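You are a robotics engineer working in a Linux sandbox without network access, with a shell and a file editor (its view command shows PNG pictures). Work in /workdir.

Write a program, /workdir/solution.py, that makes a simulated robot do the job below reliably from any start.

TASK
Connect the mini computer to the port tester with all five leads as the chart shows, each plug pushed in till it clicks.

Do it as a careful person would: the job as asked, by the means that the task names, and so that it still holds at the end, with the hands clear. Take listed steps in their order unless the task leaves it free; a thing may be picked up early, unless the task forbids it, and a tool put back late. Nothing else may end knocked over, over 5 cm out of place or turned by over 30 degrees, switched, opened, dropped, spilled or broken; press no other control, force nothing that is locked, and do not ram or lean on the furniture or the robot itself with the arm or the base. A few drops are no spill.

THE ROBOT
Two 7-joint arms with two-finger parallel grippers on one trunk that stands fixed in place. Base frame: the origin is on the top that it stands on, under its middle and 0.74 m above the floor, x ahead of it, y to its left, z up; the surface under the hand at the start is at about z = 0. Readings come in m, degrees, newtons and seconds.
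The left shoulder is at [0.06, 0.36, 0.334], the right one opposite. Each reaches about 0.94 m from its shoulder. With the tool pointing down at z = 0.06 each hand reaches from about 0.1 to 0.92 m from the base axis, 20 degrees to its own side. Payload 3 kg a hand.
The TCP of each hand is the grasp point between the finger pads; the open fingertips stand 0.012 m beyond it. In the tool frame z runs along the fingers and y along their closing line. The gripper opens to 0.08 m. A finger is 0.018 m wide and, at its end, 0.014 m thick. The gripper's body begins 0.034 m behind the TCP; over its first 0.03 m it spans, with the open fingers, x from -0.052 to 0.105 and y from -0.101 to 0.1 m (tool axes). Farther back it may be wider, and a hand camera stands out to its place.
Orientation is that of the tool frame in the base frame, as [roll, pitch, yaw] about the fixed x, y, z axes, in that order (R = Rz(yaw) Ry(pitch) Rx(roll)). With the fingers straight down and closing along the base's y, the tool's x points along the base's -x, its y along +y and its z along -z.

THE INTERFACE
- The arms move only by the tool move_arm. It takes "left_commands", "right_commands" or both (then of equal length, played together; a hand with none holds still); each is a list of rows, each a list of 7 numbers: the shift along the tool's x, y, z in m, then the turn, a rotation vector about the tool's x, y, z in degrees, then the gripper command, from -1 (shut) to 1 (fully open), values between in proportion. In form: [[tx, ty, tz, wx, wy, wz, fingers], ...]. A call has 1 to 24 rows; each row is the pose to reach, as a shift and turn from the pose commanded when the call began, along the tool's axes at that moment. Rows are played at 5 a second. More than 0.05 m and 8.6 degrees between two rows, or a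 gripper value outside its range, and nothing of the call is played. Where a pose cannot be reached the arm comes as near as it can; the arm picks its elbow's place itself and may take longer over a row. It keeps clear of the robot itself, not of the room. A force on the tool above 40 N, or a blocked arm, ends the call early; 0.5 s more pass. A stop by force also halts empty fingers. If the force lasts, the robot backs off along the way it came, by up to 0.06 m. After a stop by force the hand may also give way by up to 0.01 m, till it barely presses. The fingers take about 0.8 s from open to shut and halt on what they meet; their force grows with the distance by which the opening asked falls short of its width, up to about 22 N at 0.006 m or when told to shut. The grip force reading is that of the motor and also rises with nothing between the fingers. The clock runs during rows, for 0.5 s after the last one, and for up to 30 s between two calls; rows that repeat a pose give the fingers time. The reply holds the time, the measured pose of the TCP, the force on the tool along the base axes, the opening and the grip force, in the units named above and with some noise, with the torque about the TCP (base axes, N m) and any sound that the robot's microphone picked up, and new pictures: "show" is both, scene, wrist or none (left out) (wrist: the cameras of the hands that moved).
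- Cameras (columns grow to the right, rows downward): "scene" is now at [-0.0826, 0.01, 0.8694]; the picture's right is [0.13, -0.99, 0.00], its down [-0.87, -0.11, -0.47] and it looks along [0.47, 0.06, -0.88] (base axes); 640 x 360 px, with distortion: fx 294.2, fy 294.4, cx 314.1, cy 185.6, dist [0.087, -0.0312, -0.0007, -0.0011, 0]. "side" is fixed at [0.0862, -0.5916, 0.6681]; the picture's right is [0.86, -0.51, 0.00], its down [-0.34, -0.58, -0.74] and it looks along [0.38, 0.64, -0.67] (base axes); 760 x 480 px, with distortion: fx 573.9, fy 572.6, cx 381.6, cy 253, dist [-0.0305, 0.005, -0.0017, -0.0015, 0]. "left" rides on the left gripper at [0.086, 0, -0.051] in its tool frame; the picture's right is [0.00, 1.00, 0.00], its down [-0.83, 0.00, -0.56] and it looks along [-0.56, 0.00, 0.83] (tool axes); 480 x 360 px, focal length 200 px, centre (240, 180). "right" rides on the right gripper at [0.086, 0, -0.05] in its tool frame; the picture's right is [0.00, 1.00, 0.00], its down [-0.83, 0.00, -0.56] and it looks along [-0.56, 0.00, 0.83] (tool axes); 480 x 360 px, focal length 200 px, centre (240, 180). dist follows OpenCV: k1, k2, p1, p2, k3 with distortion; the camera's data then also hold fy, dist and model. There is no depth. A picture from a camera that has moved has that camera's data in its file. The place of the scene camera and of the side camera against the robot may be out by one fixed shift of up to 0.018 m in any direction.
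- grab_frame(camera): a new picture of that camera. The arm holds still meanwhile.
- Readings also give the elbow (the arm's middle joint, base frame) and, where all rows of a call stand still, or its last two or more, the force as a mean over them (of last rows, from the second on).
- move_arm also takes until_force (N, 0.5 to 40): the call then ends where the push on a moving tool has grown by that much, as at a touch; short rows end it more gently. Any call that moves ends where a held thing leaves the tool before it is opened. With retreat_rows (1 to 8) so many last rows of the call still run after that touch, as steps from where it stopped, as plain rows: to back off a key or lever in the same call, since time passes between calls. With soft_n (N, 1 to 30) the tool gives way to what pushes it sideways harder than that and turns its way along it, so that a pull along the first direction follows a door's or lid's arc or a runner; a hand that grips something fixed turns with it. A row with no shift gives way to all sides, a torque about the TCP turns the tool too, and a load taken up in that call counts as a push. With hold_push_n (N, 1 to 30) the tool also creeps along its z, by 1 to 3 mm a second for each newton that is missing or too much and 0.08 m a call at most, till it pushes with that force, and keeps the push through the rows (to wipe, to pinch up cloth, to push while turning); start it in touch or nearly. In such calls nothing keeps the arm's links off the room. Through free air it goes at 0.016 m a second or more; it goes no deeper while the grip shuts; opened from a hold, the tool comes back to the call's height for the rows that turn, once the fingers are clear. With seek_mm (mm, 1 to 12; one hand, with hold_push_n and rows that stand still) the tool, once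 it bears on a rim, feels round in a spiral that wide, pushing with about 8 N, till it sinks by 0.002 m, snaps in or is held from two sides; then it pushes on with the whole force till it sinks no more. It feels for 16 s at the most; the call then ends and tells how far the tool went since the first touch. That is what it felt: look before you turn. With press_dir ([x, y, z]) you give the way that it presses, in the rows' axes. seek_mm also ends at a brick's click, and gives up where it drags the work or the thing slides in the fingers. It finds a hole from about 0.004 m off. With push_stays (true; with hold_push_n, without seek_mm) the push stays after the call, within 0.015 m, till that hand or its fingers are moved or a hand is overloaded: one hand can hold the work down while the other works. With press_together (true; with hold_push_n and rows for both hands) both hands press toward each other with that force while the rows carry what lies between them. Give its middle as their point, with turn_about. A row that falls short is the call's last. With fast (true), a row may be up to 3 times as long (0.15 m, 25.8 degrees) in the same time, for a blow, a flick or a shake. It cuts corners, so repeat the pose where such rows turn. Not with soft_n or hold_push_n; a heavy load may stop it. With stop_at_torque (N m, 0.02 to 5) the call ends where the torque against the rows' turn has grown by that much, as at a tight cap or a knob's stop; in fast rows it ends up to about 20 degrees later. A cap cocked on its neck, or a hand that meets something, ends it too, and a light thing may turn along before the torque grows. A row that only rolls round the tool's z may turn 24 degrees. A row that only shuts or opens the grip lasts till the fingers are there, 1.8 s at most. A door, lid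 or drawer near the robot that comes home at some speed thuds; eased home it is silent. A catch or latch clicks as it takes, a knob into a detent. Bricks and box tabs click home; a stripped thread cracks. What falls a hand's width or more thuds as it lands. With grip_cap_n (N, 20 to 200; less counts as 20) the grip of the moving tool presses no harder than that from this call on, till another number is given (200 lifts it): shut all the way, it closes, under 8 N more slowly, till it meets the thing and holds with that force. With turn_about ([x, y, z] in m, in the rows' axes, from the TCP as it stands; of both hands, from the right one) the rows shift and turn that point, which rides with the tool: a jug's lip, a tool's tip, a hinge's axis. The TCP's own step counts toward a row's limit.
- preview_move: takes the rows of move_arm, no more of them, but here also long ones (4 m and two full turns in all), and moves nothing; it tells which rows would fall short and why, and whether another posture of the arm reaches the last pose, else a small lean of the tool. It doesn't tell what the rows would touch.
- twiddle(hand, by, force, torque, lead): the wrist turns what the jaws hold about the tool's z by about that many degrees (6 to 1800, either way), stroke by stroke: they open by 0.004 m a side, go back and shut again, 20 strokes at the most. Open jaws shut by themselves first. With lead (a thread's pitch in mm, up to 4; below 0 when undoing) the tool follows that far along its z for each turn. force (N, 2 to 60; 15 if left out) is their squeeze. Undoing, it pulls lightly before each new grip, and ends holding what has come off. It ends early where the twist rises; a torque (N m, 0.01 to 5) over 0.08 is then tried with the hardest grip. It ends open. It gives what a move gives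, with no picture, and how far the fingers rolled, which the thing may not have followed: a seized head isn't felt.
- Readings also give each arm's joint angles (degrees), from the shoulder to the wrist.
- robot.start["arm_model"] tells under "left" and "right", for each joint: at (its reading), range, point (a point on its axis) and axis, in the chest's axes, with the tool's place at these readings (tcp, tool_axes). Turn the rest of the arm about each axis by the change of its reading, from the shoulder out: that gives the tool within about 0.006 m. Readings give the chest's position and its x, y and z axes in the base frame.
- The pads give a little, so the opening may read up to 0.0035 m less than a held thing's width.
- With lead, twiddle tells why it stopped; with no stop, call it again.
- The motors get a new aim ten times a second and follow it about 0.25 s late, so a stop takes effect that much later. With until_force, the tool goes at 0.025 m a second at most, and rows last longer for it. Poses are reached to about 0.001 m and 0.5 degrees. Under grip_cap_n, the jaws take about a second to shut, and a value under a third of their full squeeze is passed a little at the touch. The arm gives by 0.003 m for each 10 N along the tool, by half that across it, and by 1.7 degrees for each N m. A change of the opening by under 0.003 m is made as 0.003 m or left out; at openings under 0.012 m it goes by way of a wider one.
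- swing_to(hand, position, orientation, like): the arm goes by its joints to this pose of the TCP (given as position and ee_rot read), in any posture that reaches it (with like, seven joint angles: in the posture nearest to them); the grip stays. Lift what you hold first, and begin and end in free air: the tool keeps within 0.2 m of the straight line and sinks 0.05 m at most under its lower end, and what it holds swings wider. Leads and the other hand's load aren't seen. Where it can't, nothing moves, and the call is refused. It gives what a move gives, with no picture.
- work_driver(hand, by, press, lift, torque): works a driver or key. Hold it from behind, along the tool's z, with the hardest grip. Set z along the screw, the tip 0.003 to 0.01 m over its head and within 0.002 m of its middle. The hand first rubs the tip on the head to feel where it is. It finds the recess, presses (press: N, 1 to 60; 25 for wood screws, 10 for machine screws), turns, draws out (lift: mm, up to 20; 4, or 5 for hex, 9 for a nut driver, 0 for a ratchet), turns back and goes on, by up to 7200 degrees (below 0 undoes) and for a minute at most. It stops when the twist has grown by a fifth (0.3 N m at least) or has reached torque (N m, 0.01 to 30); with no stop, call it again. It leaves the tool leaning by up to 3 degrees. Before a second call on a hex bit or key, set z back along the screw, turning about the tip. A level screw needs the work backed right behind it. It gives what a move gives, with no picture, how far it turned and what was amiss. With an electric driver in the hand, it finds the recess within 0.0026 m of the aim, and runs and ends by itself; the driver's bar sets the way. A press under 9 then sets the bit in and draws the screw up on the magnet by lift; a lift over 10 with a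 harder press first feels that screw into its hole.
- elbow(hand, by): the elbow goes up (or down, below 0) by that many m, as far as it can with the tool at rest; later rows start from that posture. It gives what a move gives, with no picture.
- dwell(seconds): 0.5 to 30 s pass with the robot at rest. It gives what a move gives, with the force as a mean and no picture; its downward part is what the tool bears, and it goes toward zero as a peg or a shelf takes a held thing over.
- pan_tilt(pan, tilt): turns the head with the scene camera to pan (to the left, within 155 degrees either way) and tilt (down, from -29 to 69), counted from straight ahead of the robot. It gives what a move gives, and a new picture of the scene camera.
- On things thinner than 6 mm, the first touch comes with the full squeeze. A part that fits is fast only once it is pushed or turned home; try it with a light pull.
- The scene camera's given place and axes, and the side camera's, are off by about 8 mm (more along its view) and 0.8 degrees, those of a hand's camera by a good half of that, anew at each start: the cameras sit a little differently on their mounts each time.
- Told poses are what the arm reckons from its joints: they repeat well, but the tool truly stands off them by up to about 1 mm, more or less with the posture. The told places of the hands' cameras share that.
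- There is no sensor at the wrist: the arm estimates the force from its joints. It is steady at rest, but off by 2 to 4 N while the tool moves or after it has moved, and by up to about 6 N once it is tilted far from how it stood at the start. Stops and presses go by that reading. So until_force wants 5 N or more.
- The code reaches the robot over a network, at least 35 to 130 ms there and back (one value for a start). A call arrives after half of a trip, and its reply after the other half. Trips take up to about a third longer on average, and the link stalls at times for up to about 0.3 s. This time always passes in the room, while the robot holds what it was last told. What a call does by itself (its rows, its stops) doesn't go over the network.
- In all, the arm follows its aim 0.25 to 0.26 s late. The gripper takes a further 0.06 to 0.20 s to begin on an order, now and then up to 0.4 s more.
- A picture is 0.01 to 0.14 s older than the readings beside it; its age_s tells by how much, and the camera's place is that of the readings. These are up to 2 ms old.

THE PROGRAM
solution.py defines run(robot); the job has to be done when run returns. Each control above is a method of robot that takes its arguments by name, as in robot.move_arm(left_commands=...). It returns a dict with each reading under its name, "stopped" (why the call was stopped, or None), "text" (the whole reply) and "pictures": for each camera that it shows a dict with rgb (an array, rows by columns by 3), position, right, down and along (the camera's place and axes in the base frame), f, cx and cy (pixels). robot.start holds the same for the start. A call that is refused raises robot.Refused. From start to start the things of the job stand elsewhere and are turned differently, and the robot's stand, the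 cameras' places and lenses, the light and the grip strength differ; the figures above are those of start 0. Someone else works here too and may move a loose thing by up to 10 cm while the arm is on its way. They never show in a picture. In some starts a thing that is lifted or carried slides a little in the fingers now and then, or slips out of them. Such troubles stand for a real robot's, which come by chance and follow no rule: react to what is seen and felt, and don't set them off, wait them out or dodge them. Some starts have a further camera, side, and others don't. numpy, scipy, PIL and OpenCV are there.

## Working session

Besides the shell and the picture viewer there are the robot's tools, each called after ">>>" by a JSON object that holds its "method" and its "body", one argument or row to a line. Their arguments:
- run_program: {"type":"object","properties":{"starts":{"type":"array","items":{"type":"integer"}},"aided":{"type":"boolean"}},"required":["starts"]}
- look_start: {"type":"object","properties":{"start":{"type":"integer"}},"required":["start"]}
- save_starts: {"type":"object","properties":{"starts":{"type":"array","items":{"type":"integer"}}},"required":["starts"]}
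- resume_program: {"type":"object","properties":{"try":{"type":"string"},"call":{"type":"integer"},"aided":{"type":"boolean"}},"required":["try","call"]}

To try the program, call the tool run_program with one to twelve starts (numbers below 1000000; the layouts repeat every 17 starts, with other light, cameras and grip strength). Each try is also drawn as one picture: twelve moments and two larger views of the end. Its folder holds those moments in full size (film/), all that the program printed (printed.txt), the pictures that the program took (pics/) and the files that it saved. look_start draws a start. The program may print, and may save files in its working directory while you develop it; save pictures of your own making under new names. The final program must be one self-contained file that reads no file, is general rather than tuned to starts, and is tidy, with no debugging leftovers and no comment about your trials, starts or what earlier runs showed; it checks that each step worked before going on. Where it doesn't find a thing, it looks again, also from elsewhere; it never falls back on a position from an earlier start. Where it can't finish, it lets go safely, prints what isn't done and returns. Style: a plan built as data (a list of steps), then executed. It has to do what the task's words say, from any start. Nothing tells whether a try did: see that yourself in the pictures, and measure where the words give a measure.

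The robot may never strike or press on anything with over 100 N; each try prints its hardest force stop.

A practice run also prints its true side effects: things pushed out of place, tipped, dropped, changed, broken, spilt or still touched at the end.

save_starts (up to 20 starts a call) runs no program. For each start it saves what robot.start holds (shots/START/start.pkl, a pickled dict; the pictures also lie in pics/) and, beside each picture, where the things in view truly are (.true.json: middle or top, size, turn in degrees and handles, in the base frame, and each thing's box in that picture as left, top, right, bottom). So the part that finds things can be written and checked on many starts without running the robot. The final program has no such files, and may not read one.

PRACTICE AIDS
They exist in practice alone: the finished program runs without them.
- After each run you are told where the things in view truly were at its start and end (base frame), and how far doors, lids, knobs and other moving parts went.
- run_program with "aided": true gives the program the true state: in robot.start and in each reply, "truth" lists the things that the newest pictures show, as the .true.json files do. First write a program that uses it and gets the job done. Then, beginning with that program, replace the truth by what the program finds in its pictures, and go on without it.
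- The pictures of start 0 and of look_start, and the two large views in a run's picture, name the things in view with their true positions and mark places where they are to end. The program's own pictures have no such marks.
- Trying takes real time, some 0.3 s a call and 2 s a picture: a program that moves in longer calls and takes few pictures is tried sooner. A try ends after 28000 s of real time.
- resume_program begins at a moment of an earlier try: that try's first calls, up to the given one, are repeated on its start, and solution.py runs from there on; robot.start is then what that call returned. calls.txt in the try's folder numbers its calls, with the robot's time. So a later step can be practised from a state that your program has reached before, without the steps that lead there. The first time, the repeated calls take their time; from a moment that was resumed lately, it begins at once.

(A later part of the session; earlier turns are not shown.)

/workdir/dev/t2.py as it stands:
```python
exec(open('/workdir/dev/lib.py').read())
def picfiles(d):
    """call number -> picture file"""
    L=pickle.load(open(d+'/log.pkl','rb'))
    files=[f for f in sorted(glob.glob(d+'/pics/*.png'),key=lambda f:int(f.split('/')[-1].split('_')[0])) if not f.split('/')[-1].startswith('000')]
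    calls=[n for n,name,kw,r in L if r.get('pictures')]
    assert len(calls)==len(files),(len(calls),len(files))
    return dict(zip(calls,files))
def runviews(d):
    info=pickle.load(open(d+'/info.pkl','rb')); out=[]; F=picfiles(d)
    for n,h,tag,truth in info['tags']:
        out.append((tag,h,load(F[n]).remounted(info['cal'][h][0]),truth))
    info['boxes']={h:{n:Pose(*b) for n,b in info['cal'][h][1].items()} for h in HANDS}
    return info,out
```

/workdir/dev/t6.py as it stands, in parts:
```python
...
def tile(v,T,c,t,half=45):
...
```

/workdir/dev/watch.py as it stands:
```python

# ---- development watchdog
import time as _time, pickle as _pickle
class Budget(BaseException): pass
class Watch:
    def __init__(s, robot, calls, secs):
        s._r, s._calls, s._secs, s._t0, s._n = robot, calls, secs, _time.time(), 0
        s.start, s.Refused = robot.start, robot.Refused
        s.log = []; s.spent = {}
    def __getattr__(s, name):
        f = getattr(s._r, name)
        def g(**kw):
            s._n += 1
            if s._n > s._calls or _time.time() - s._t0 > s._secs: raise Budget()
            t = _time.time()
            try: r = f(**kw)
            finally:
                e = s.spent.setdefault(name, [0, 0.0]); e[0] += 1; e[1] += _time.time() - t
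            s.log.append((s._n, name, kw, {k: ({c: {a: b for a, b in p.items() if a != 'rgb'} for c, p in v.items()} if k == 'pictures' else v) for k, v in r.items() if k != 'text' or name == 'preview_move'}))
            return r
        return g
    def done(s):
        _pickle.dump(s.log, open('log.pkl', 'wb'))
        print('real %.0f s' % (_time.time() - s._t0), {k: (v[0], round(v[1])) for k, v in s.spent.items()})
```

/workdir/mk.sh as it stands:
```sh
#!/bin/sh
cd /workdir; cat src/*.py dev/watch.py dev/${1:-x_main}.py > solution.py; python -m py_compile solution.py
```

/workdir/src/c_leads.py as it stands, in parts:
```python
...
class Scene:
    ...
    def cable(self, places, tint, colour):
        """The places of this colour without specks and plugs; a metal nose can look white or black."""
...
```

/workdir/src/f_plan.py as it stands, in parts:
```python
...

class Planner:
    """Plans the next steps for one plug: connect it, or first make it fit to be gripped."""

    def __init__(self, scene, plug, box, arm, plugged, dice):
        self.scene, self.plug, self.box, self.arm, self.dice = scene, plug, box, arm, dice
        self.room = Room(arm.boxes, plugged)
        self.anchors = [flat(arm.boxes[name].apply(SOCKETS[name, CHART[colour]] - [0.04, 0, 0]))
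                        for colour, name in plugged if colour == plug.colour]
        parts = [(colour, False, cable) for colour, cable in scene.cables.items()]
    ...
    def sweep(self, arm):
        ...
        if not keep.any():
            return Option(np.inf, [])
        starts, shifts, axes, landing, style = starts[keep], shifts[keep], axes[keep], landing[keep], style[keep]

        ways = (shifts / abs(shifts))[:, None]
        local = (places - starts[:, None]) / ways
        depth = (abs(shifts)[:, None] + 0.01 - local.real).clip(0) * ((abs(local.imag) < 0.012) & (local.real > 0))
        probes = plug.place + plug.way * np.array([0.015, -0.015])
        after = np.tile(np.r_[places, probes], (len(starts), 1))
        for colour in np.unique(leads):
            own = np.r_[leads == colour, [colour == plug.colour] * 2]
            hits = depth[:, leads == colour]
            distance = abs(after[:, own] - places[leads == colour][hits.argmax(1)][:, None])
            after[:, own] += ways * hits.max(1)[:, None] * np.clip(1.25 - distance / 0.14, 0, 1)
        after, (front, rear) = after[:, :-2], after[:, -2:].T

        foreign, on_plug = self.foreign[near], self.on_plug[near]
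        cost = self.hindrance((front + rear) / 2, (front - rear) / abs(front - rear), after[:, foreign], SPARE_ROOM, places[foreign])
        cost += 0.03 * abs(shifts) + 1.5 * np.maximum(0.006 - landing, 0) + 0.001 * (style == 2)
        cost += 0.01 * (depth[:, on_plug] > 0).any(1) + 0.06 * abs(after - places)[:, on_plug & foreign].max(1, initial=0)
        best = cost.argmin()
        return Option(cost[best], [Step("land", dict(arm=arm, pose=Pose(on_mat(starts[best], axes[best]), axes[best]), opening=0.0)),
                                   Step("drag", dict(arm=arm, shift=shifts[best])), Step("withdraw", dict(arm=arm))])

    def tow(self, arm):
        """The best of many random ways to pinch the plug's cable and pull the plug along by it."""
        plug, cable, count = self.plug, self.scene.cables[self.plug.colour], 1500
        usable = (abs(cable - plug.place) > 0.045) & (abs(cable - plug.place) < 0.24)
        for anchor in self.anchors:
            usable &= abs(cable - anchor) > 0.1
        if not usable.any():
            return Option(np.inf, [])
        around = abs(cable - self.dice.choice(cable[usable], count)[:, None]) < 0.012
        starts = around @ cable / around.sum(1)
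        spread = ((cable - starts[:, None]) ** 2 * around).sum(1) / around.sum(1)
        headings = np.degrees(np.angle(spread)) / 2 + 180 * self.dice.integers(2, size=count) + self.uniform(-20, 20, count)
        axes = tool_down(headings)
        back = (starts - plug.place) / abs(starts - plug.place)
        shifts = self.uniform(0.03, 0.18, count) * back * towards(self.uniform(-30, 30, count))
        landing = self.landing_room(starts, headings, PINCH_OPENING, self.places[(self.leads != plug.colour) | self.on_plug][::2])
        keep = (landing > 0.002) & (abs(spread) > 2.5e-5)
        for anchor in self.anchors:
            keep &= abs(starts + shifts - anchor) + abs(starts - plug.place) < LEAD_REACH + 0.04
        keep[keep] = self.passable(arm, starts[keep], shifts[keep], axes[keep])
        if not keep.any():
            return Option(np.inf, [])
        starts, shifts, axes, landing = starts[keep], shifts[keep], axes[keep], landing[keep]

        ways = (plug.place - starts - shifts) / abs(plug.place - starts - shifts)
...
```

View /workdir/v/a.png

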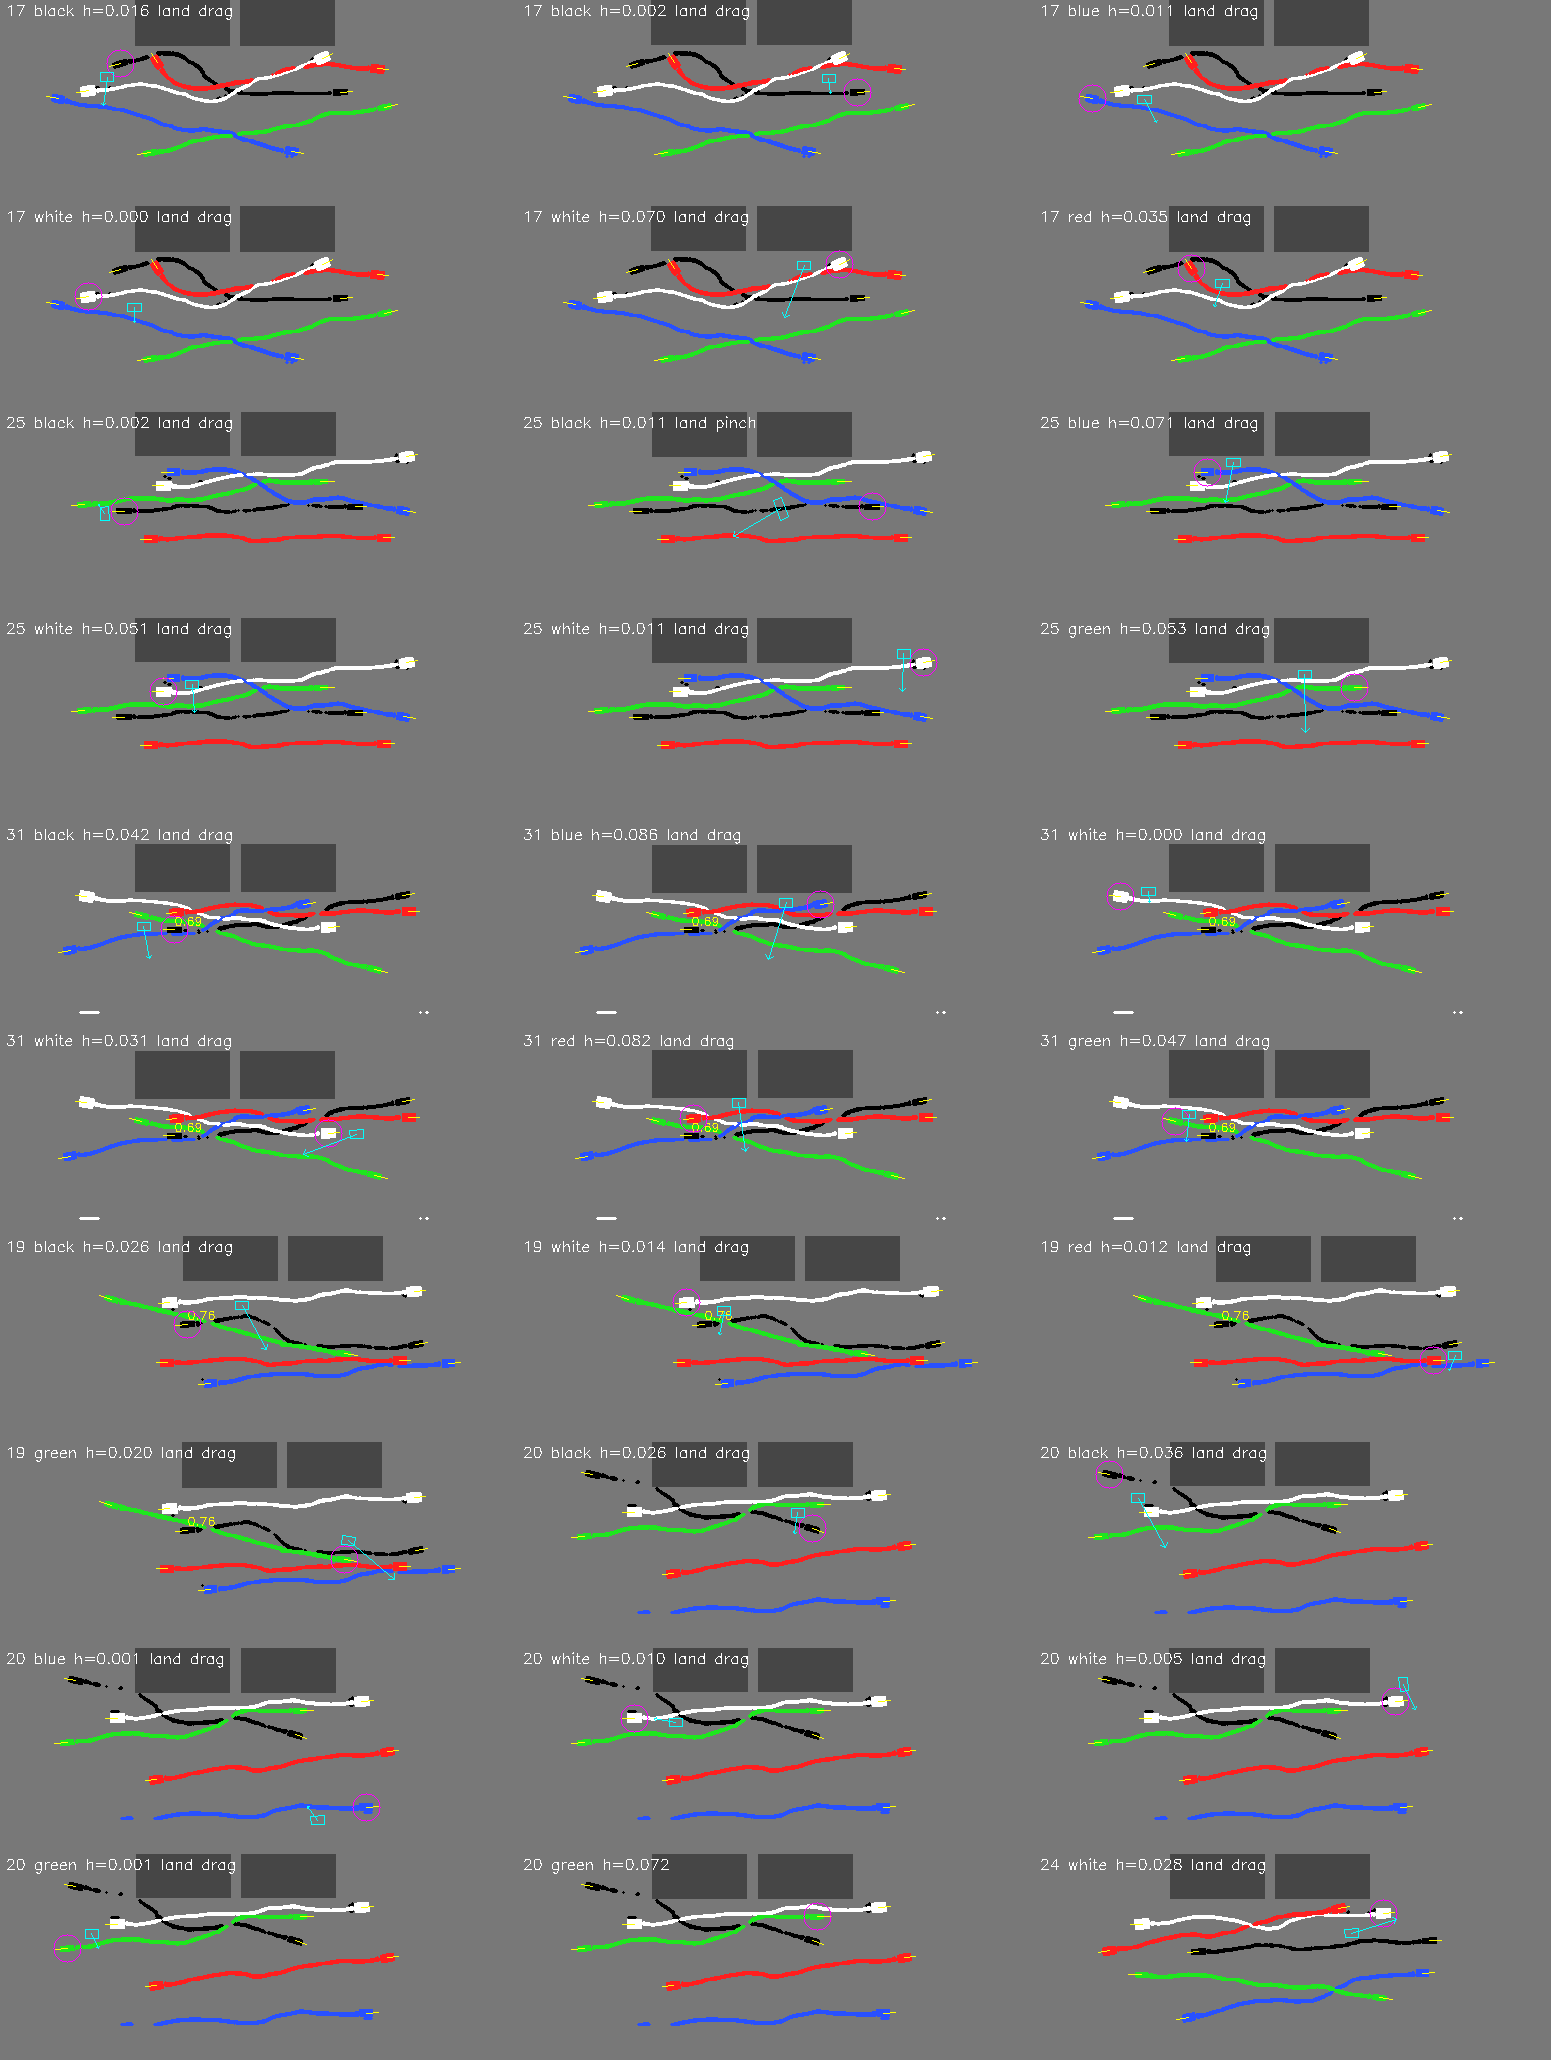

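```bash
cd /workdir; python - <<'E'
s=open('src/f_plan.py').read()
s=s.replace('''        after = np.tile(np.r_[places, probes], (len(starts), 1))
        for colour in np.unique(leads):
            own = np.r_[leads == colour, [colour == plug.colour] * 2]
            hits = depth[:, leads == colour]
            distance = abs(after[:, own] - places[leads == colour][hits.argmax(1)][:, None])
            after[:, own] += ways * hits.max(1)[:, None] * np.clip(1.25 - distance / 0.14, 0, 1)
''','''        after, glancing = np.tile(np.r_[places, probes], (len(starts), 1)), np.zeros(len(starts), bool)
        for colour in np.unique(leads):
            own = np.r_[leads == colour, [colour == plug.colour] * 2]
            lead, hits = places[leads == colour], depth[:, leads == colour]
            contact, push = hits.argmax(1), hits.max(1)
            glancing |= (push > 0) & (abs((cable_course(lead, lead)[1][contact] / ways[:, 0]).imag) < 0.65)
            after[:, own] += ways * push[:, None] * np.clip(1.25 - abs(after[:, own] - lead[contact, None]) / 0.14, 0, 1)
''')
s=s.replace("+ 0.001 * (style == 2)","+ 0.001 * (style == 2) + 0.02 * glancing")
s=s.replace('''        around = abs(cable - self.dice.choice(cable[usable], count)[:, None]) < 0.012
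        starts = around @ cable / around.sum(1)
        spread = ((cable - starts[:, None]) ** 2 * around).sum(1) / around.sum(1)
        headings = np.degrees(np.angle(spread)) / 2 + 180''','''        starts, course, length = cable_course(cable, self.dice.choice(cable[usable], count))
        headings = np.degrees(np.angle(course)) + 180''')
s=s.replace("(abs(spread) > 2.5e-5)","(length > 0.017)")
s=s.replace('''class Planner:''','''def cable_course(cable, spots):
    """The middle, direction and length of the piece of a cable that lies around each of these spots."""
    around = abs(cable - spots[:, None]) < 0.012
    middles = around @ cable / around.sum(1)
    spread = ((cable - middles[:, None]) ** 2 * around).sum(1) / around.sum(1)
    return middles, np.exp(0.5j * np.angle(spread)), np.sqrt(12 * abs(spread))


class Planner:''')
open('src/f_plan.py','w').write(s)
E
python dev/t8.py | grep -v pick_up | awk '{print $1,$2,$3,$4,$6,$NF}' | tr '\n' ';'; ./mk.sh
```

```text
17 black computer 0.016 'drag', 0.4s;17 black tester 0.002 'drag', 0.4s;17 blue computer 0.011 'drag', 0.2s;17 white computer 0.000 'drag', 0.3s;17 white tester 0.070 'drag', 0.3s;17 red computer 0.035 'drag', 0.3s;25 black computer 0.002 'drag', 0.5s;25 black tester 0.011 'pinch', 0.5s;25 blue computer 0.071 'drag', 0.3s;25 white computer 0.051 'drag', 0.4s;25 white tester 0.011 'drag', 0.3s;25 green tester 0.053 'drag', 0.2s;31 black computer 0.042 'drag', 0.3s;31 blue tester 0.086 'drag', 0.3s;31 white computer 0.000 'drag', 0.2s;31 white tester 0.031 'drag', 0.3s;31 red computer 0.082 'drag', 0.1s;31 green computer 0.047 'drag', 0.2s;19 black computer 0.026 'drag', 0.4s;19 white computer 0.014 'drag', 0.4s;19 red tester 0.012 'drag', 0.3s;19 green tester 0.020 'drag', 0.5s;20 black tester 0.026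 'drag', 0.6s;20 black computer 0.036 'drag', 0.1s;20 blue tester 0.001 'drag', 0.4s;20 white computer 0.010 'drag', 0.3s;20 white tester 0.005 'drag', 0.5s;20 green computer 0.001 'drag', 0.2s;20 green tester 0.072 0.7s 0.7s;24 white tester 0.028 'drag', 0.5s;24 red tester 0.090 0.6s 0.6s;29 black computer 0.006 'drag', 0.4s;29 blue tester 0.010 'drag', 0.4s;29 white computer 0.012 'drag', 0.4s;29 white tester 0.017 'drag', 0.3s;29 red tester 0.051 'drag', 0.2s;29 red computer 0.003 'drag', 0.4s;29 green computer 0.023 'drag', 0.2s;29 green tester 0.063 'drag', 0.2s;
```

>>> {"method": "run_program", "body": {
  "starts": [1,5,7,9,10,15],
  "aided": true
}}

```text
start 1: the program ran to its end; ended at 611 s after 317 calls; force stops 2, the hardest at 40 N; side effects: none; picture: runs/008_start1/film.png
truly, at the start (base frame, m): black lead middle [0.28, -0.074, 0.002]; black plug middle [0.275, 0.177, 0.006], turned 1.0 degrees; black plug middle [0.283, -0.326, 0.006], turned -179.0 degrees; blue lead middle [0.223, -0.111, 0.003]; blue plug middle [0.233, 0.148, 0.007], turned -2.0 degrees; blue plug middle [0.183, -0.369, 0.007], turned 174.0 degrees; white lead middle [0.357, -0.001, 0.002]; white plug middle [0.382, 0.262, 0.006], turned -6.0 degrees; white plug middle [0.33, -0.263, 0.006], turned 174.0 degrees; red lead middle [0.204, -0.093, 0.002]; red plug middle [0.154, 0.153, 0.005], turned 7.0 degrees; red plug middle [0.246, -0.339, 0.005], turned -176.0 degrees; green lead middle [0.328, 0.069, 0.002]; green plug middle [0.353, 0.328, 0.005], turned -6.0 degrees; green plug middle [0.3, -0.191, 0.005], turned 174.0 degrees; wiring chart middle [0.603, -0.017, 0.158], turned -90.0 degrees
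truly, at the end (base frame, m): black lead middle [0.259, 0.04, 0.012]; black plug middle [0.377, 0.183, 0.03], turned -89.0 degrees; black plug middle [0.376, -0.076, 0.03], turned -90.0 degrees; blue lead middle [0.26, -0.002, 0.012]; blue plug middle [0.38, 0.147, 0.03], turned -90.0 degrees; blue plug middle [0.38, -0.148, 0.03], turned -90.0 degrees; white lead middle [0.282, 0.052, 0.013]; white plug middle [0.376, 0.111, 0.03], turned -90.0 degrees; white plug middle [0.376, -0.04, 0.03], turned -89.0 degrees; red lead middle [0.256, -0.053, 0.014]; red plug middle [0.377, 0.075, 0.03], turned -89.0 degrees; red plug middle [0.377, -0.184, 0.03], turned -90.0 degrees; green lead middle [0.272, 0.015, 0.014]; green plug middle [0.375, 0.04, 0.03], turned -91.0 degrees; green plug middle [0.38, -0.112, 0.03], turned -90.0 degrees
 [ 260. -238.] h-66 s1.02 hindrance 0.007
('black', 'tester') ['land', 'drag', 'withdraw']
#13 call 192  black [ 263. -212.] h-49 s1.02 hindrance 0.000
('black', 'tester') ['pick_up', 'bring_to_socket', 'push_home', 'let_go']
   touch [ 0.0029 -0.     -0.0004] snap
   seek  [0.0016 0.0014 0.0012] snapsnap stopped in row 5 (left hand): it sank and bears again, or is held from two sides; the commanded pose is now the measured one 0.0099
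#14 call 207  blue [ 190. -269.] h-90 s1.21 hindrance 0.038
('blue', 'tester') ['land', 'drag', 'withdraw']
#15 call 219  blue [ 229. -230.] h-103 s1.29 hindrance 0.000
('blue', 'tester') ['pick_up', 'bring_to_socket', 'push_home', 'let_go']
   touch [ 0.0009  0.0008 -0.0008] snap
   seek  [0.0003 0.0013 0.0008] snapsnap stopped in row 5 (left hand): it sank and bears again, or is held from two sides; the commanded pose is now the measured one 0.0141
#16 call 238  red [146. 175.] h100 s1.29 hindrance 0.000
('red', 'computer') ['pick_up', 'bring_to_socket', 'push_home', 'let_go']
   touch [ 0.0017  0.0005 -0.0009] snap
   seek  [0.0014 0.0014 0.    ] snapsnap stopped in row 5 (right hand): it sank and bears again, or is held from two sides; the commanded pose is now the measured one 0.0148
#17 call 255  green [352. 326.] h75 s1.31 hindrance 0.000
('green', 'computer') ['pick_up', 'bring_to_socket', 'push_home', 'let_go']
   touch [ 0.0021 -0.0004  0.0002] snap
   seek  [-0.0028  0.0012  0.0018] snap stopped in row 5 (right hand): it sank and bears again, or is held from two sides; the commanded pose is now the measured one 0.0091
#18 call 270  red [ 254. -300.] h-106 s1.18 hindrance 0.002
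('red', 'tester') ['land', 'drag', 'withdraw']
#19 call 285  red [ 263. -302.] h-98 s1.27 hindrance 0.000
('red', 'tester') ['pick_up', 'bring_to_socket', 'push_home', 'let_go']
   touch [ 0.001   0.0001 -0.0004] snap
   seek  [0.0018 0.0005 0.0003] snapsnap stopped in row 5 (left hand): it sank and bears again, or is held from two sides; the commanded pose is now the measured one 0.0148
#20 call 304  white [402. 336.] h69 s1.25 hindrance 0.000
('white', 'computer') ['pick_up', 'bring_to_socket', 'push_home', 'let_go']
   touch [ 0.0014 -0.0001 -0.0011] snap
   seek  [ 0.0016  0.0014 -0.0009] snapsnap stopped in row 5 (right hand): it sank and bears again, or is held from two sides; the commanded pose is now the measured one 0.019
All five leads are connected.
real 1027 s {'swing_to': (20, 53), 'move_arm': (217, 857), 'grab_frame': (80, 85)}

start 5: the program ran to its end; ended at 797 s after 407 calls; force stops 0; side effects: none; picture: runs/008_start5/film.png
truly, at the start (base frame, m): black lead middle [0.417, -0.031, 0.002]; black plug middle [0.409, 0.22, 0.006], turned 1.0 degrees; black plug middle [0.422, -0.283, 0.006], turned -179.0 degrees; blue lead middle [0.218, 0.125, 0.003]; blue plug middle [0.238, 0.378, 0.007], turned 8.0 degrees; blue plug middle [0.208, -0.131, 0.007], turned -178.0 degrees; white lead middle [0.354, 0.008, 0.002]; white plug middle [0.354, 0.271, 0.006], turned 0.0 degrees; white plug middle [0.351, -0.256, 0.006], turned 180.0 degrees; red lead middle [0.322, -0.057, 0.002]; red plug middle [0.317, 0.195, 0.005], turned 1.0 degrees; red plug middle [0.326, -0.31, 0.005], turned -179.0 degrees; green lead middle [0.248, 0.048, 0.002]; green plug middle [0.197, 0.303, 0.005], turned 12.0 degrees; green plug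 middle [0.288, -0.21, 0.005], turned -170.0 degrees; wiring chart middle [0.672, 0.043, 0.158], turned -90.0 degrees
truly, at the end (base frame, m): black lead middle [0.305, 0.097, 0.011]; black plug middle [0.426, 0.234, 0.03], turned -89.0 degrees; black plug middle [0.427, -0.026, 0.03], turned -90.0 degrees; blue lead middle [0.309, 0.049, 0.016]; blue plug middle [0.431, 0.198, 0.03], turned -90.0 degrees; blue plug middle [0.43, -0.098, 0.03], turned -91.0 degrees; white lead middle [0.305, 0.038, 0.015]; white plug middle [0.426, 0.162, 0.03], turned -90.0 degrees; white plug middle [0.426, 0.01, 0.03], turned -89.0 degrees; red lead middle [0.305, -0.005, 0.015]; red plug middle [0.427, 0.126, 0.03], turned -90.0 degrees; red plug middle [0.427, -0.134, 0.03], turned -90.0 degrees; green lead middle [0.298, 0.042, 0.016]; green plug middle [0.43, 0.09, 0.03], turned -90.0 degrees; green plug middle [0.43, -0.062, 0.03], turned -90.0 degrees
k_up', 'bring_to_socket', 'push_home', 'let_go']
   touch [ 0.0024  0.0002 -0.0005] snap
   seek  [0.0021 0.0007 0.0005] snapsnap stopped in row 5 (left hand): it sank and bears again, or is held from two sides; the commanded pose is now the measured one 0.014
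#18 call 282  red [ 302. -258.] h-75 s1.26 hindrance 0.010
('red', 'tester') ['land', 'drag', 'withdraw']
#19 call 293  red [ 264. -214.] h-38 s1.30 hindrance 0.000
('red', 'tester') ['pick_up', 'bring_to_socket', 'push_home', 'let_go']
   touch [ 0.0026  0.0003 -0.0002] snap
   seek  [0.0027 0.0003 0.0007] snapsnap stopped in row 5 (left hand): it sank and bears again, or is held from two sides; the commanded pose is now the measured one 0.015
#20 call 310  white [ 325. -262.] h-63 s1.27 hindrance 0.000
('white', 'tester') ['pick_up', 'bring_to_socket', 'push_home', 'let_go']
   touch [0.003  0.0003 0.0002] snap
   seek  [ 0.0042  0.0005 -0.0005] snapsnap stopped in row 5 (left hand): it sank and bears again, or is held from two sides; the commanded pose is now the measured one 0.019
#21 call 325  blue [233. 325.] h90 s1.26 hindrance 0.023
('blue', 'computer') ['land', 'drag', 'withdraw']
#22 call 336  blue [255. 305.] h108 s1.24 hindrance 0.001
('blue', 'computer') ['land', 'drag', 'withdraw']
#23 call 350  blue [270. 312.] h96 s1.28 hindrance 0.000
('blue', 'computer') ['pick_up', 'bring_to_socket', 'push_home', 'let_go']
   touch [ 0.0031  0.     -0.0007] snap
   seek  [ 0.001   0.0007 -0.0007] snapsnap stopped in row 5 (right hand): it sank and bears again, or is held from two sides; the commanded pose is now the measured one 0.0142
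#24 call 365  green [194. 339.] h97 s1.28 hindrance 0.063
('green', 'computer') ['land', 'pinch', 'drag', 'withdraw']
#25 call 377  green [201. 286.] h78 s1.27 hindrance 0.051
('green', 'computer') ['land', 'drag', 'withdraw']
('green', 'computer') swing_to was refused: it found no way there; nothing moved
#26 call 383  green [201. 285.] h78 s1.27 hindrance 0.051
('green', 'computer') ['land', 'drag', 'withdraw']
#27 call 394  green [321. 235.] h32 s1.31 hindrance 0.000
('green', 'computer') ['pick_up', 'bring_to_socket', 'push_home', 'let_go']
   touch [ 0.0034  0.     -0.    ] snap
   seek  [0.0022 0.0007 0.0002] snapsnap stopped in row 5 (right hand): it sank and bears again, or is held from two sides; the commanded pose is now the measured one 0.0091
All five leads are connected.
real 1240 s {'swing_to': (22, 68), 'move_arm': (288, 1034), 'grab_frame': (97, 92)}

start 7: the program ran to its end; ended at 1120 s after 618 calls; force stops 1, the hardest at 40 N; side effects: test network lead is still touched; picture: runs/008_start7/film.png
truly, at the start (base frame, m): black lead middle [0.335, -0.043, 0.002]; black plug middle [0.322, 0.208, 0.006], turned 3.0 degrees; black plug middle [0.346, -0.295, 0.006], turned -177.0 degrees; blue lead middle [0.232, -0.027, 0.002]; blue plug middle [0.182, 0.228, 0.007], turned 11.0 degrees; blue plug middle [0.279, -0.282, 0.007], turned -176.0 degrees; white lead middle [0.391, 0.065, 0.003]; white plug middle [0.381, 0.325, 0.006], turned 4.0 degrees; white plug middle [0.405, -0.196, 0.006], turned -177.0 degrees; red lead middle [0.369, 0.147, 0.003]; red plug middle [0.323, 0.395, 0.005], turned 10.0 degrees; red plug middle [0.414, -0.102, 0.005], turned -171.0 degrees; green lead middle [0.255, 0.068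, 0.003]; green plug middle [0.274, 0.329, 0.005], turned -3.0 degrees; green plug middle [0.224, -0.191, 0.005], turned 172.0 degrees; mini computer middle [0.491, 0.162, 0.028], turned -90.0 degrees
truly, at the end (base frame, m): black lead middle [0.221, 0.197, 0.007]; black plug middle [0.427, 0.234, 0.03], turned -90.0 degrees; black plug middle [0.146, 0.008, 0.006], turned -174.0 degrees; blue lead middle [0.247, 0.044, 0.007]; blue plug middle [0.43, 0.198, 0.03], turned -89.0 degrees; blue plug middle [0.205, -0.186, 0.007], turned -159.0 degrees; white lead middle [0.236, 0.086, 0.011]; white plug middle [0.426, 0.162, 0.03], turned -90.0 degrees; white plug middle [0.222, -0.056, 0.006], turned -119.0 degrees; red lead middle [0.37, 0.147, 0.002]; red plug middle [0.323, 0.395, 0.005], turned 10.0 degrees; red plug middle [0.414, -0.102, 0.005], turned -172.0 degrees; green lead middle [0.217, 0.038, 0.009]; green plug middle [0.43, 0.09, 0.03], turned -90.0 degrees; green plug middle [0.175, -0.159, 0.005], turned -157.0 degrees; port tester middle [0.491, -0.062, 0.039], turned -90.0 degrees
7 (left hand): the force on the tool passed its limit at 40 N (the readings are from after the stop); the commanded pose is now the measured one
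#22 call 321  white [ 267. -108.] h-25 s1.30 hindrance 0.011
('white', 'tester') ['land', 'drag', 'withdraw']
#23 call 336  white [ 246. -147.] h-41 s1.31 hindrance 0.012
('white', 'tester') ['land', 'drag', 'withdraw']
#24 call 351  white [ 230. -139.] h-40 s1.30 hindrance 0.013
('white', 'tester') ['land', 'drag', 'withdraw']
#25 call 366  white [ 229. -139.] h-40 s1.30 hindrance 0.006
('white', 'tester') ['land', 'drag', 'withdraw']
#26 call 375  blue [183. 243.] h78 s1.22 hindrance 0.016
('blue', 'computer') ['land', 'drag', 'withdraw']
#27 call 390  blue [205. 234.] h73 s1.25 hindrance 0.017
('blue', 'computer') ['land', 'drag', 'withdraw']
#28 call 399  blue [237. 224.] h65 s1.24 hindrance 0.006
('blue', 'computer') ['land', 'drag', 'withdraw']
#29 call 410  blue [263. 224.] h75 s1.17 hindrance 0.011
('blue', 'computer') ['land', 'drag', 'withdraw']
#30 call 425  blue [263. 225.] h74 s1.28 hindrance 0.000
('blue', 'computer') ['pick_up', 'bring_to_socket', 'push_home', 'let_go']
   touch [-0.0001 -0.0004 -0.0004] snap
   seek  [0.0001 0.0024 0.    ] snapsnap stopped in row 5 (right hand): it sank and bears again, or is held from two sides; the commanded pose is now the measured one 0.0143
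None swing_to was refused: it found no way there; nothing moved
None swing_to was refused: it found no way there; nothing moved
None swing_to was refused: it found no way there; nothing moved
None swing_to was refused: it found no way there; nothing moved
None swing_to was refused: it found no way there; nothing moved
None swing_to was refused: it found no way there; nothing moved
None swing_to was refused: it found no way there; nothing moved
None swing_to was refused: it found no way there; nothing moved
None swing_to was refused: it found no way there; nothing moved
None swing_to was refused: it found no way there; nothing moved
None swing_to was refused: it found no way there; nothing moved
None swing_to was refused: it found no way there; nothing moved
None swing_to was refused: it found no way there; nothing moved
#31 call 600  white [220. -55.] h-30 s1.30 hindrance 0.009
('white', 'tester') ['land', 'drag', 'withdraw']
#32 call 614  white [220. -54.] h-30 s1.30 hindrance 0.004
('white', 'tester') ['land', 'drag', 'withdraw']
BUDGET
real 1504 s {'swing_to': (40, 85), 'move_arm': (391, 1158), 'grab_frame': (187, 166)}

start 9: the program ran to its end; ended at 669 s after 331 calls; force stops 0; side effects: none; picture: runs/008_start9/film.png
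truly, at the start (base frame, m): black lead middle [0.327, -0.001, 0.003]; black plug middle [0.321, 0.251, 0.006], turned 5.0 degrees; black plug middle [0.326, -0.253, 0.006], turned 180.0 degrees; blue lead middle [0.3, 0.133, 0.002]; blue plug middle [0.361, 0.386, 0.007], turned -9.0 degrees; blue plug middle [0.233, -0.119, 0.007], turned 167.0 degrees; white lead middle [0.404, 0.127, 0.002]; white plug middle [0.435, 0.388, 0.006], turned -7.0 degrees; white plug middle [0.37, -0.135, 0.006], turned 173.0 degrees; red lead middle [0.211, -0.018, 0.002]; red plug middle [0.196, 0.234, 0.005], turned 4.0 degrees; red plug middle [0.228, -0.27, 0.005], turned -176.0 degrees; green lead middle [0.257, 0.056, 0.003]; green plug middle [0.257, 0.315, 0.005], turned -4.0 degrees; green plug middle [0.272, -0.201, 0.005], turned 177.0 degrees; mini computer middle [0.491, 0.162, 0.028], turned -90.0 degrees
truly, at the end (base frame, m): black lead middle [0.306, 0.095, 0.012]; black plug middle [0.427, 0.234, 0.03], turned -89.0 degrees; black plug middle [0.427, -0.026, 0.03], turned -90.0 degrees; blue lead middle [0.31, 0.053, 0.012]; blue plug middle [0.43, 0.198, 0.03], turned -90.0 degrees; blue plug middle [0.43, -0.098, 0.03], turned -91.0 degrees; white lead middle [0.318, 0.114, 0.013]; white plug middle [0.426, 0.162, 0.031], turned -90.0 degrees; white plug middle [0.426, 0.01, 0.03], turned -89.0 degrees; red lead middle [0.305, -0.003, 0.017]; red plug middle [0.427, 0.126, 0.03], turned -89.0 degrees; red plug middle [0.427, -0.134, 0.031], turned -90.0 degrees; green lead middle [0.292, 0.025, 0.014]; green plug middle [0.43, 0.09, 0.03], turned -90.0 degrees; green plug middle [0.43, -0.062, 0.03], turned -90.0 degrees
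pose is now the measured one 0.014
#11 call 195  red [195. 231.] h93 s1.29 hindrance 0.000
('red', 'computer') ['pick_up', 'bring_to_socket', 'push_home', 'let_go']
   touch [0.0035 0.0002 0.0002] snap
   seek  [ 0.0049 -0.0012  0.0012] snapsnap stopped in row 5 (right hand): it sank and bears again, or is held from two sides; the commanded pose is now the measured one 0.0151
#12 call 212  blue [353. 331.] h66 s1.28 hindrance 0.004
('blue', 'computer') ['land', 'drag', 'withdraw']
#13 call 223  blue [342. 331.] h64 s1.28 hindrance 0.000
('blue', 'computer') ['pick_up', 'bring_to_socket', 'push_home', 'let_go']
   touch [ 0.0039 -0.0006  0.0008] snap
   seek  [ 0.0041 -0.0009  0.0009] snapsnap stopped in row 5 (right hand): it sank and bears again, or is held from two sides; the commanded pose is now the measured one 0.014
#14 call 238  white [435. 391.] h87 s1.25 hindrance 0.028
('white', 'computer') ['land', 'drag', 'withdraw']
#15 call 251  white [403. 390.] h103 s1.25 hindrance 0.020
('white', 'computer') ['land', 'drag', 'withdraw']
#16 call 266  white [332. 382.] h101 s1.26 hindrance 0.000
('white', 'computer') ['pick_up', 'bring_to_socket', 'push_home', 'let_go']
   touch [ 0.0041  0.0004 -0.0001] snap
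   seek  [ 0.0053 -0.0007  0.0008] snapsnap stopped in row 5 (right hand): it sank and bears again, or is held from two sides; the commanded pose is now the measured one 0.0192
#17 call 283  green [269. 325.] h83 s1.31 hindrance 0.000
('green', 'computer') ['pick_up', 'bring_to_socket', 'push_home', 'let_go']
   touch [0.0038 0.0005 0.0001] snap
   seek  [ 0.0038 -0.0008  0.0006] snapsnap stopped in row 5 (right hand): it sank and bears again, or is held from two sides; the commanded pose is now the measured one 0.0092
#18 call 298  red [ 226. -270.] h-84 s1.23 hindrance 0.029
('red', 'tester') ['land', 'drag', 'withdraw']
('red', 'tester') swing_to was refused: it found no way there; nothing moved
#19 call 304  red [ 228. -271.] h-85 s1.24 hindrance 0.027
('red', 'tester') ['land', 'drag', 'withdraw']
#20 call 318  red [ 255. -261.] h-112 s1.29 hindrance 0.000
('red', 'tester') ['pick_up', 'bring_to_socket', 'push_home', 'let_go']
   touch [0.0007 0.0003 0.0002] snap
   seek  [ 0.0016 -0.0001  0.0025] snapsnap stopped in row 5 (left hand): it sank and bears again, or is held from two sides; the commanded pose is now the measured one 0.0151
All five leads are connected.
real 1001 s {'swing_to': (32, 99), 'move_arm': (223, 792), 'grab_frame': (76, 78)}

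start 10: the program ran to its end; ended at 509 s after 262 calls; force stops 0; side effects: none; picture: runs/008_start10/film.png
truly, at the start (base frame, m): black lead middle [0.275, -0.054, 0.002]; black plug middle [0.244, 0.195, 0.006], turned 6.0 degrees; black plug middle [0.3, -0.304, 0.006], turned -174.0 degrees; blue lead middle [0.209, 0.113, 0.002]; blue plug middle [0.19, 0.374, 0.007], turned 4.0 degrees; blue plug middle [0.224, -0.148, 0.007], turned -176.0 degrees; white lead middle [0.347, -0.008, 0.002]; white plug middle [0.352, 0.256, 0.006], turned -1.0 degrees; white plug middle [0.339, -0.271, 0.006], turned 179.0 degrees; red lead middle [0.263, 0.032, 0.003]; red plug middle [0.262, 0.282, 0.005], turned 8.0 degrees; red plug middle [0.255, -0.219, 0.005], turned 179.0 degrees; green lead middle [0.392, 0.145, 0.002]; green plug middle [0.394, 0.406, 0.005], turned -1.0 degrees; green plug middle [0.387, -0.116, 0.005], turned 179.0 degrees; mini computer middle [0.491, 0.162, 0.028], turned -90.0 degrees
truly, at the end (base frame, m): black lead middle [0.307, 0.097, 0.014]; black plug middle [0.427, 0.234, 0.03], turned -90.0 degrees; black plug middle [0.427, -0.026, 0.03], turned -90.0 degrees; blue lead middle [0.306, 0.051, 0.013]; blue plug middle [0.424, 0.198, 0.029], turned -89.0 degrees; blue plug middle [0.43, -0.098, 0.03], turned -91.0 degrees; white lead middle [0.308, 0.041, 0.014]; white plug middle [0.426, 0.162, 0.03], turned -89.0 degrees; white plug middle [0.426, 0.01, 0.031], turned -90.0 degrees; red lead middle [0.306, -0.001, 0.014]; red plug middle [0.427, 0.126, 0.03], turned -90.0 degrees; red plug middle [0.427, -0.134, 0.03], turned -90.0 degrees; green lead middle [0.321, 0.067, 0.014]; green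 plug middle [0.43, 0.09, 0.03], turned -90.0 degrees; green plug middle [0.43, -0.062, 0.03], turned -90.0 degrees
sank and bears again, or is held from two sides; the commanded pose is now the measured one 0.0101
#7 call 139  black [ 287. -190.] h-81 s0.96 hindrance 0.000
('black', 'tester') ['pick_up', 'bring_to_socket', 'push_home', 'let_go']
   touch [ 0.0034  0.0006 -0.0003] snap
   seek  [0.0034 0.001  0.0005] snapsnap stopped in row 5 (left hand): it sank and bears again, or is held from two sides; the commanded pose is now the measured one 0.0101
#8 call 156  blue [ 223. -143.] h-86 s1.29 hindrance 0.002
('blue', 'tester') ['land', 'drag', 'withdraw']
#9 call 167  blue [ 223. -143.] h-85 s1.29 hindrance 0.000
('blue', 'tester') ['pick_up', 'bring_to_socket', 'push_home', 'let_go']
   touch [ 0.0028 -0.0001  0.0002] snap
   seek  [0.0035 0.0007 0.0002] snapsnap stopped in row 5 (left hand): it sank and bears again, or is held from two sides; the commanded pose is now the measured one 0.014
#10 call 182  blue [193. 314.] h98 s1.26 hindrance 0.053
('blue', 'computer') ['land', 'drag', 'withdraw']
#11 call 196  blue [268. 291.] h117 s1.29 hindrance 0.000
('blue', 'computer') ['pick_up', 'bring_to_socket', 'push_home', 'let_go']
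   touch [ 0.0018 -0.0002 -0.0007] snap
   seek  [-0.0076  0.0002  0.0004] snap stopped in row 5 (right hand): it sank and bears again, or is held from two sides; the commanded pose is now the measured one 0.014
#12 call 213  green [393. 376.] h73 s1.30 hindrance 0.000
('green', 'computer') ['pick_up', 'bring_to_socket', 'push_home', 'let_go']
   touch [ 0.0022  0.0003 -0.0001] snap
   seek  [0.0015 0.0003 0.0015] snapsnap stopped in row 5 (right hand): it sank and bears again, or is held from two sides; the commanded pose is now the measured one 0.009
#13 call 232  red [ 276. -254.] h-84 s1.28 hindrance 0.000
('red', 'tester') ['pick_up', 'bring_to_socket', 'push_home', 'let_go']
   touch [ 0.0033  0.0003 -0.0003] snap
   seek  [0.0036 0.0008 0.0004] snapsnap stopped in row 5 (left hand): it sank and bears again, or is held from two sides; the commanded pose is now the measured one 0.0148
#14 call 249  white [ 336. -278.] h-74 s1.27 hindrance 0.000
('white', 'tester') ['pick_up', 'bring_to_socket', 'push_home', 'let_go']
   touch [ 0.0045  0.0008 -0.0005] snap
   seek  [0.0086 0.0014 0.0002] snapsnap stopped in row 5 (left hand): it sank and bears again, or is held from two sides; the commanded pose is now the measured one 0.0191
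All five leads are connected.
real 876 s {'swing_to': (18, 56), 'move_arm': (182, 741), 'grab_frame': (62, 56)}

start 15: the program ran to its end; ended at 1020 s after 700 calls; force stops 0; side effects: none; picture: runs/008_start15/film.png
truly, at the start (base frame, m): black lead middle [0.294, 0.047, 0.002]; black plug middle [0.342, 0.294, 0.006], turned -11.0 degrees; black plug middle [0.243, -0.2, 0.006], turned 169.0 degrees; blue lead middle [0.205, 0.193, 0.002]; blue plug middle [0.195, 0.454, 0.007], turned 2.0 degrees; blue plug middle [0.227, -0.068, 0.007], turned -170.0 degrees; white lead middle [0.342, 0.157, 0.004]; white plug middle [0.345, 0.418, 0.006], turned 0.0 degrees; white plug middle [0.354, -0.105, 0.006], turned -174.0 degrees; red lead middle [0.222, 0.079, 0.003]; red plug middle [0.252, 0.328, 0.005], turned -3.0 degrees; red plug middle [0.195, -0.171, 0.005], turned 173.0 degrees; green lead middle [0.35, 0.065, 0.002]; green plug middle [0.397, 0.32, 0.005], turned -9.0 degrees; green plug middle [0.31, -0.191, 0.005], turned 176.0 degrees; wiring chart middle [0.667, 0.182, 0.158], turned -91.0 degrees
truly, at the end (base frame, m): black lead middle [0.24, -0.052, 0.002]; black plug middle [0.275, 0.179, 0.006], turned -40.0 degrees; black plug middle [0.244, -0.291, 0.006], turned 162.0 degrees; blue lead middle [0.203, 0.191, 0.002]; blue plug middle [0.195, 0.453, 0.007], turned 2.0 degrees; blue plug middle [0.205, -0.071, 0.007], turned 179.0 degrees; white lead middle [0.306, 0.17, 0.003]; white plug middle [0.303, 0.429, 0.006], turned -18.0 degrees; white plug middle [0.353, -0.089, 0.006], turned -169.0 degrees; red lead middle [0.217, 0.079, 0.003]; red plug middle [0.252, 0.328, 0.005], turned -3.0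 degrees; red plug middle [0.195, -0.172, 0.005], turned -178.0 degrees; green lead middle [0.32, 0.085, 0.002]; green plug middle [0.305, 0.345, 0.005], turned 5.0 degrees; green plug middle [0.312, -0.174, 0.005], turned 173.0 degrees; port tester middle [0.491, 0.038, 0.039], turned -90.0 degrees
 swing_to was refused: it found no way there; nothing moved
None swing_to was refused: it found no way there; nothing moved
None swing_to was refused: it found no way there; nothing moved
None swing_to was refused: it found no way there; nothing moved
None swing_to was refused: it found no way there; nothing moved
None swing_to was refused: it found no way there; nothing moved
None swing_to was refused: it found no way there; nothing moved
None swing_to was refused: it found no way there; nothing moved
None swing_to was refused: it found no way there; nothing moved
None swing_to was refused: it found no way there; nothing moved
None swing_to was refused: it found no way there; nothing moved
None swing_to was refused: it found no way there; nothing moved
#2 call 401  green [323. 336.] h71 s1.31 hindrance 0.010
('green', 'computer') ['land', 'drag', 'withdraw']
None swing_to was refused: it found no way there; nothing moved
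None swing_to was refused: it found no way there; nothing moved
None swing_to was refused: it found no way there; nothing moved
None swing_to was refused: it found no way there; nothing moved
None swing_to was refused: it found no way there; nothing moved
None swing_to was refused: it found no way there; nothing moved
None swing_to was refused: it found no way there; nothing moved
None swing_to was refused: it found no way there; nothing moved
None swing_to was refused: it found no way there; nothing moved
None swing_to was refused: it found no way there; nothing moved
None swing_to was refused: it found no way there; nothing moved
None swing_to was refused: it found no way there; nothing moved
None swing_to was refused: it found no way there; nothing moved
None swing_to was refused: it found no way there; nothing moved
None swing_to was refused: it found no way there; nothing moved
None swing_to was refused: it found no way there; nothing moved
None swing_to was refused: it found no way there; nothing moved
None swing_to was refused: it found no way there; nothing moved
None swing_to was refused: it found no way there; nothing moved
None swing_to was refused: it found no way there; nothing moved
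None swing_to was refused: it found no way there; nothing moved
None swing_to was refused: it found no way there; nothing moved
None swing_to was refused: it found no way there; nothing moved
None swing_to was refused: it found no way there; nothing moved
BUDGET
real 1260 s {'swing_to': (55, 37), 'move_arm': (359, 809), 'grab_frame': (286, 252)}
```

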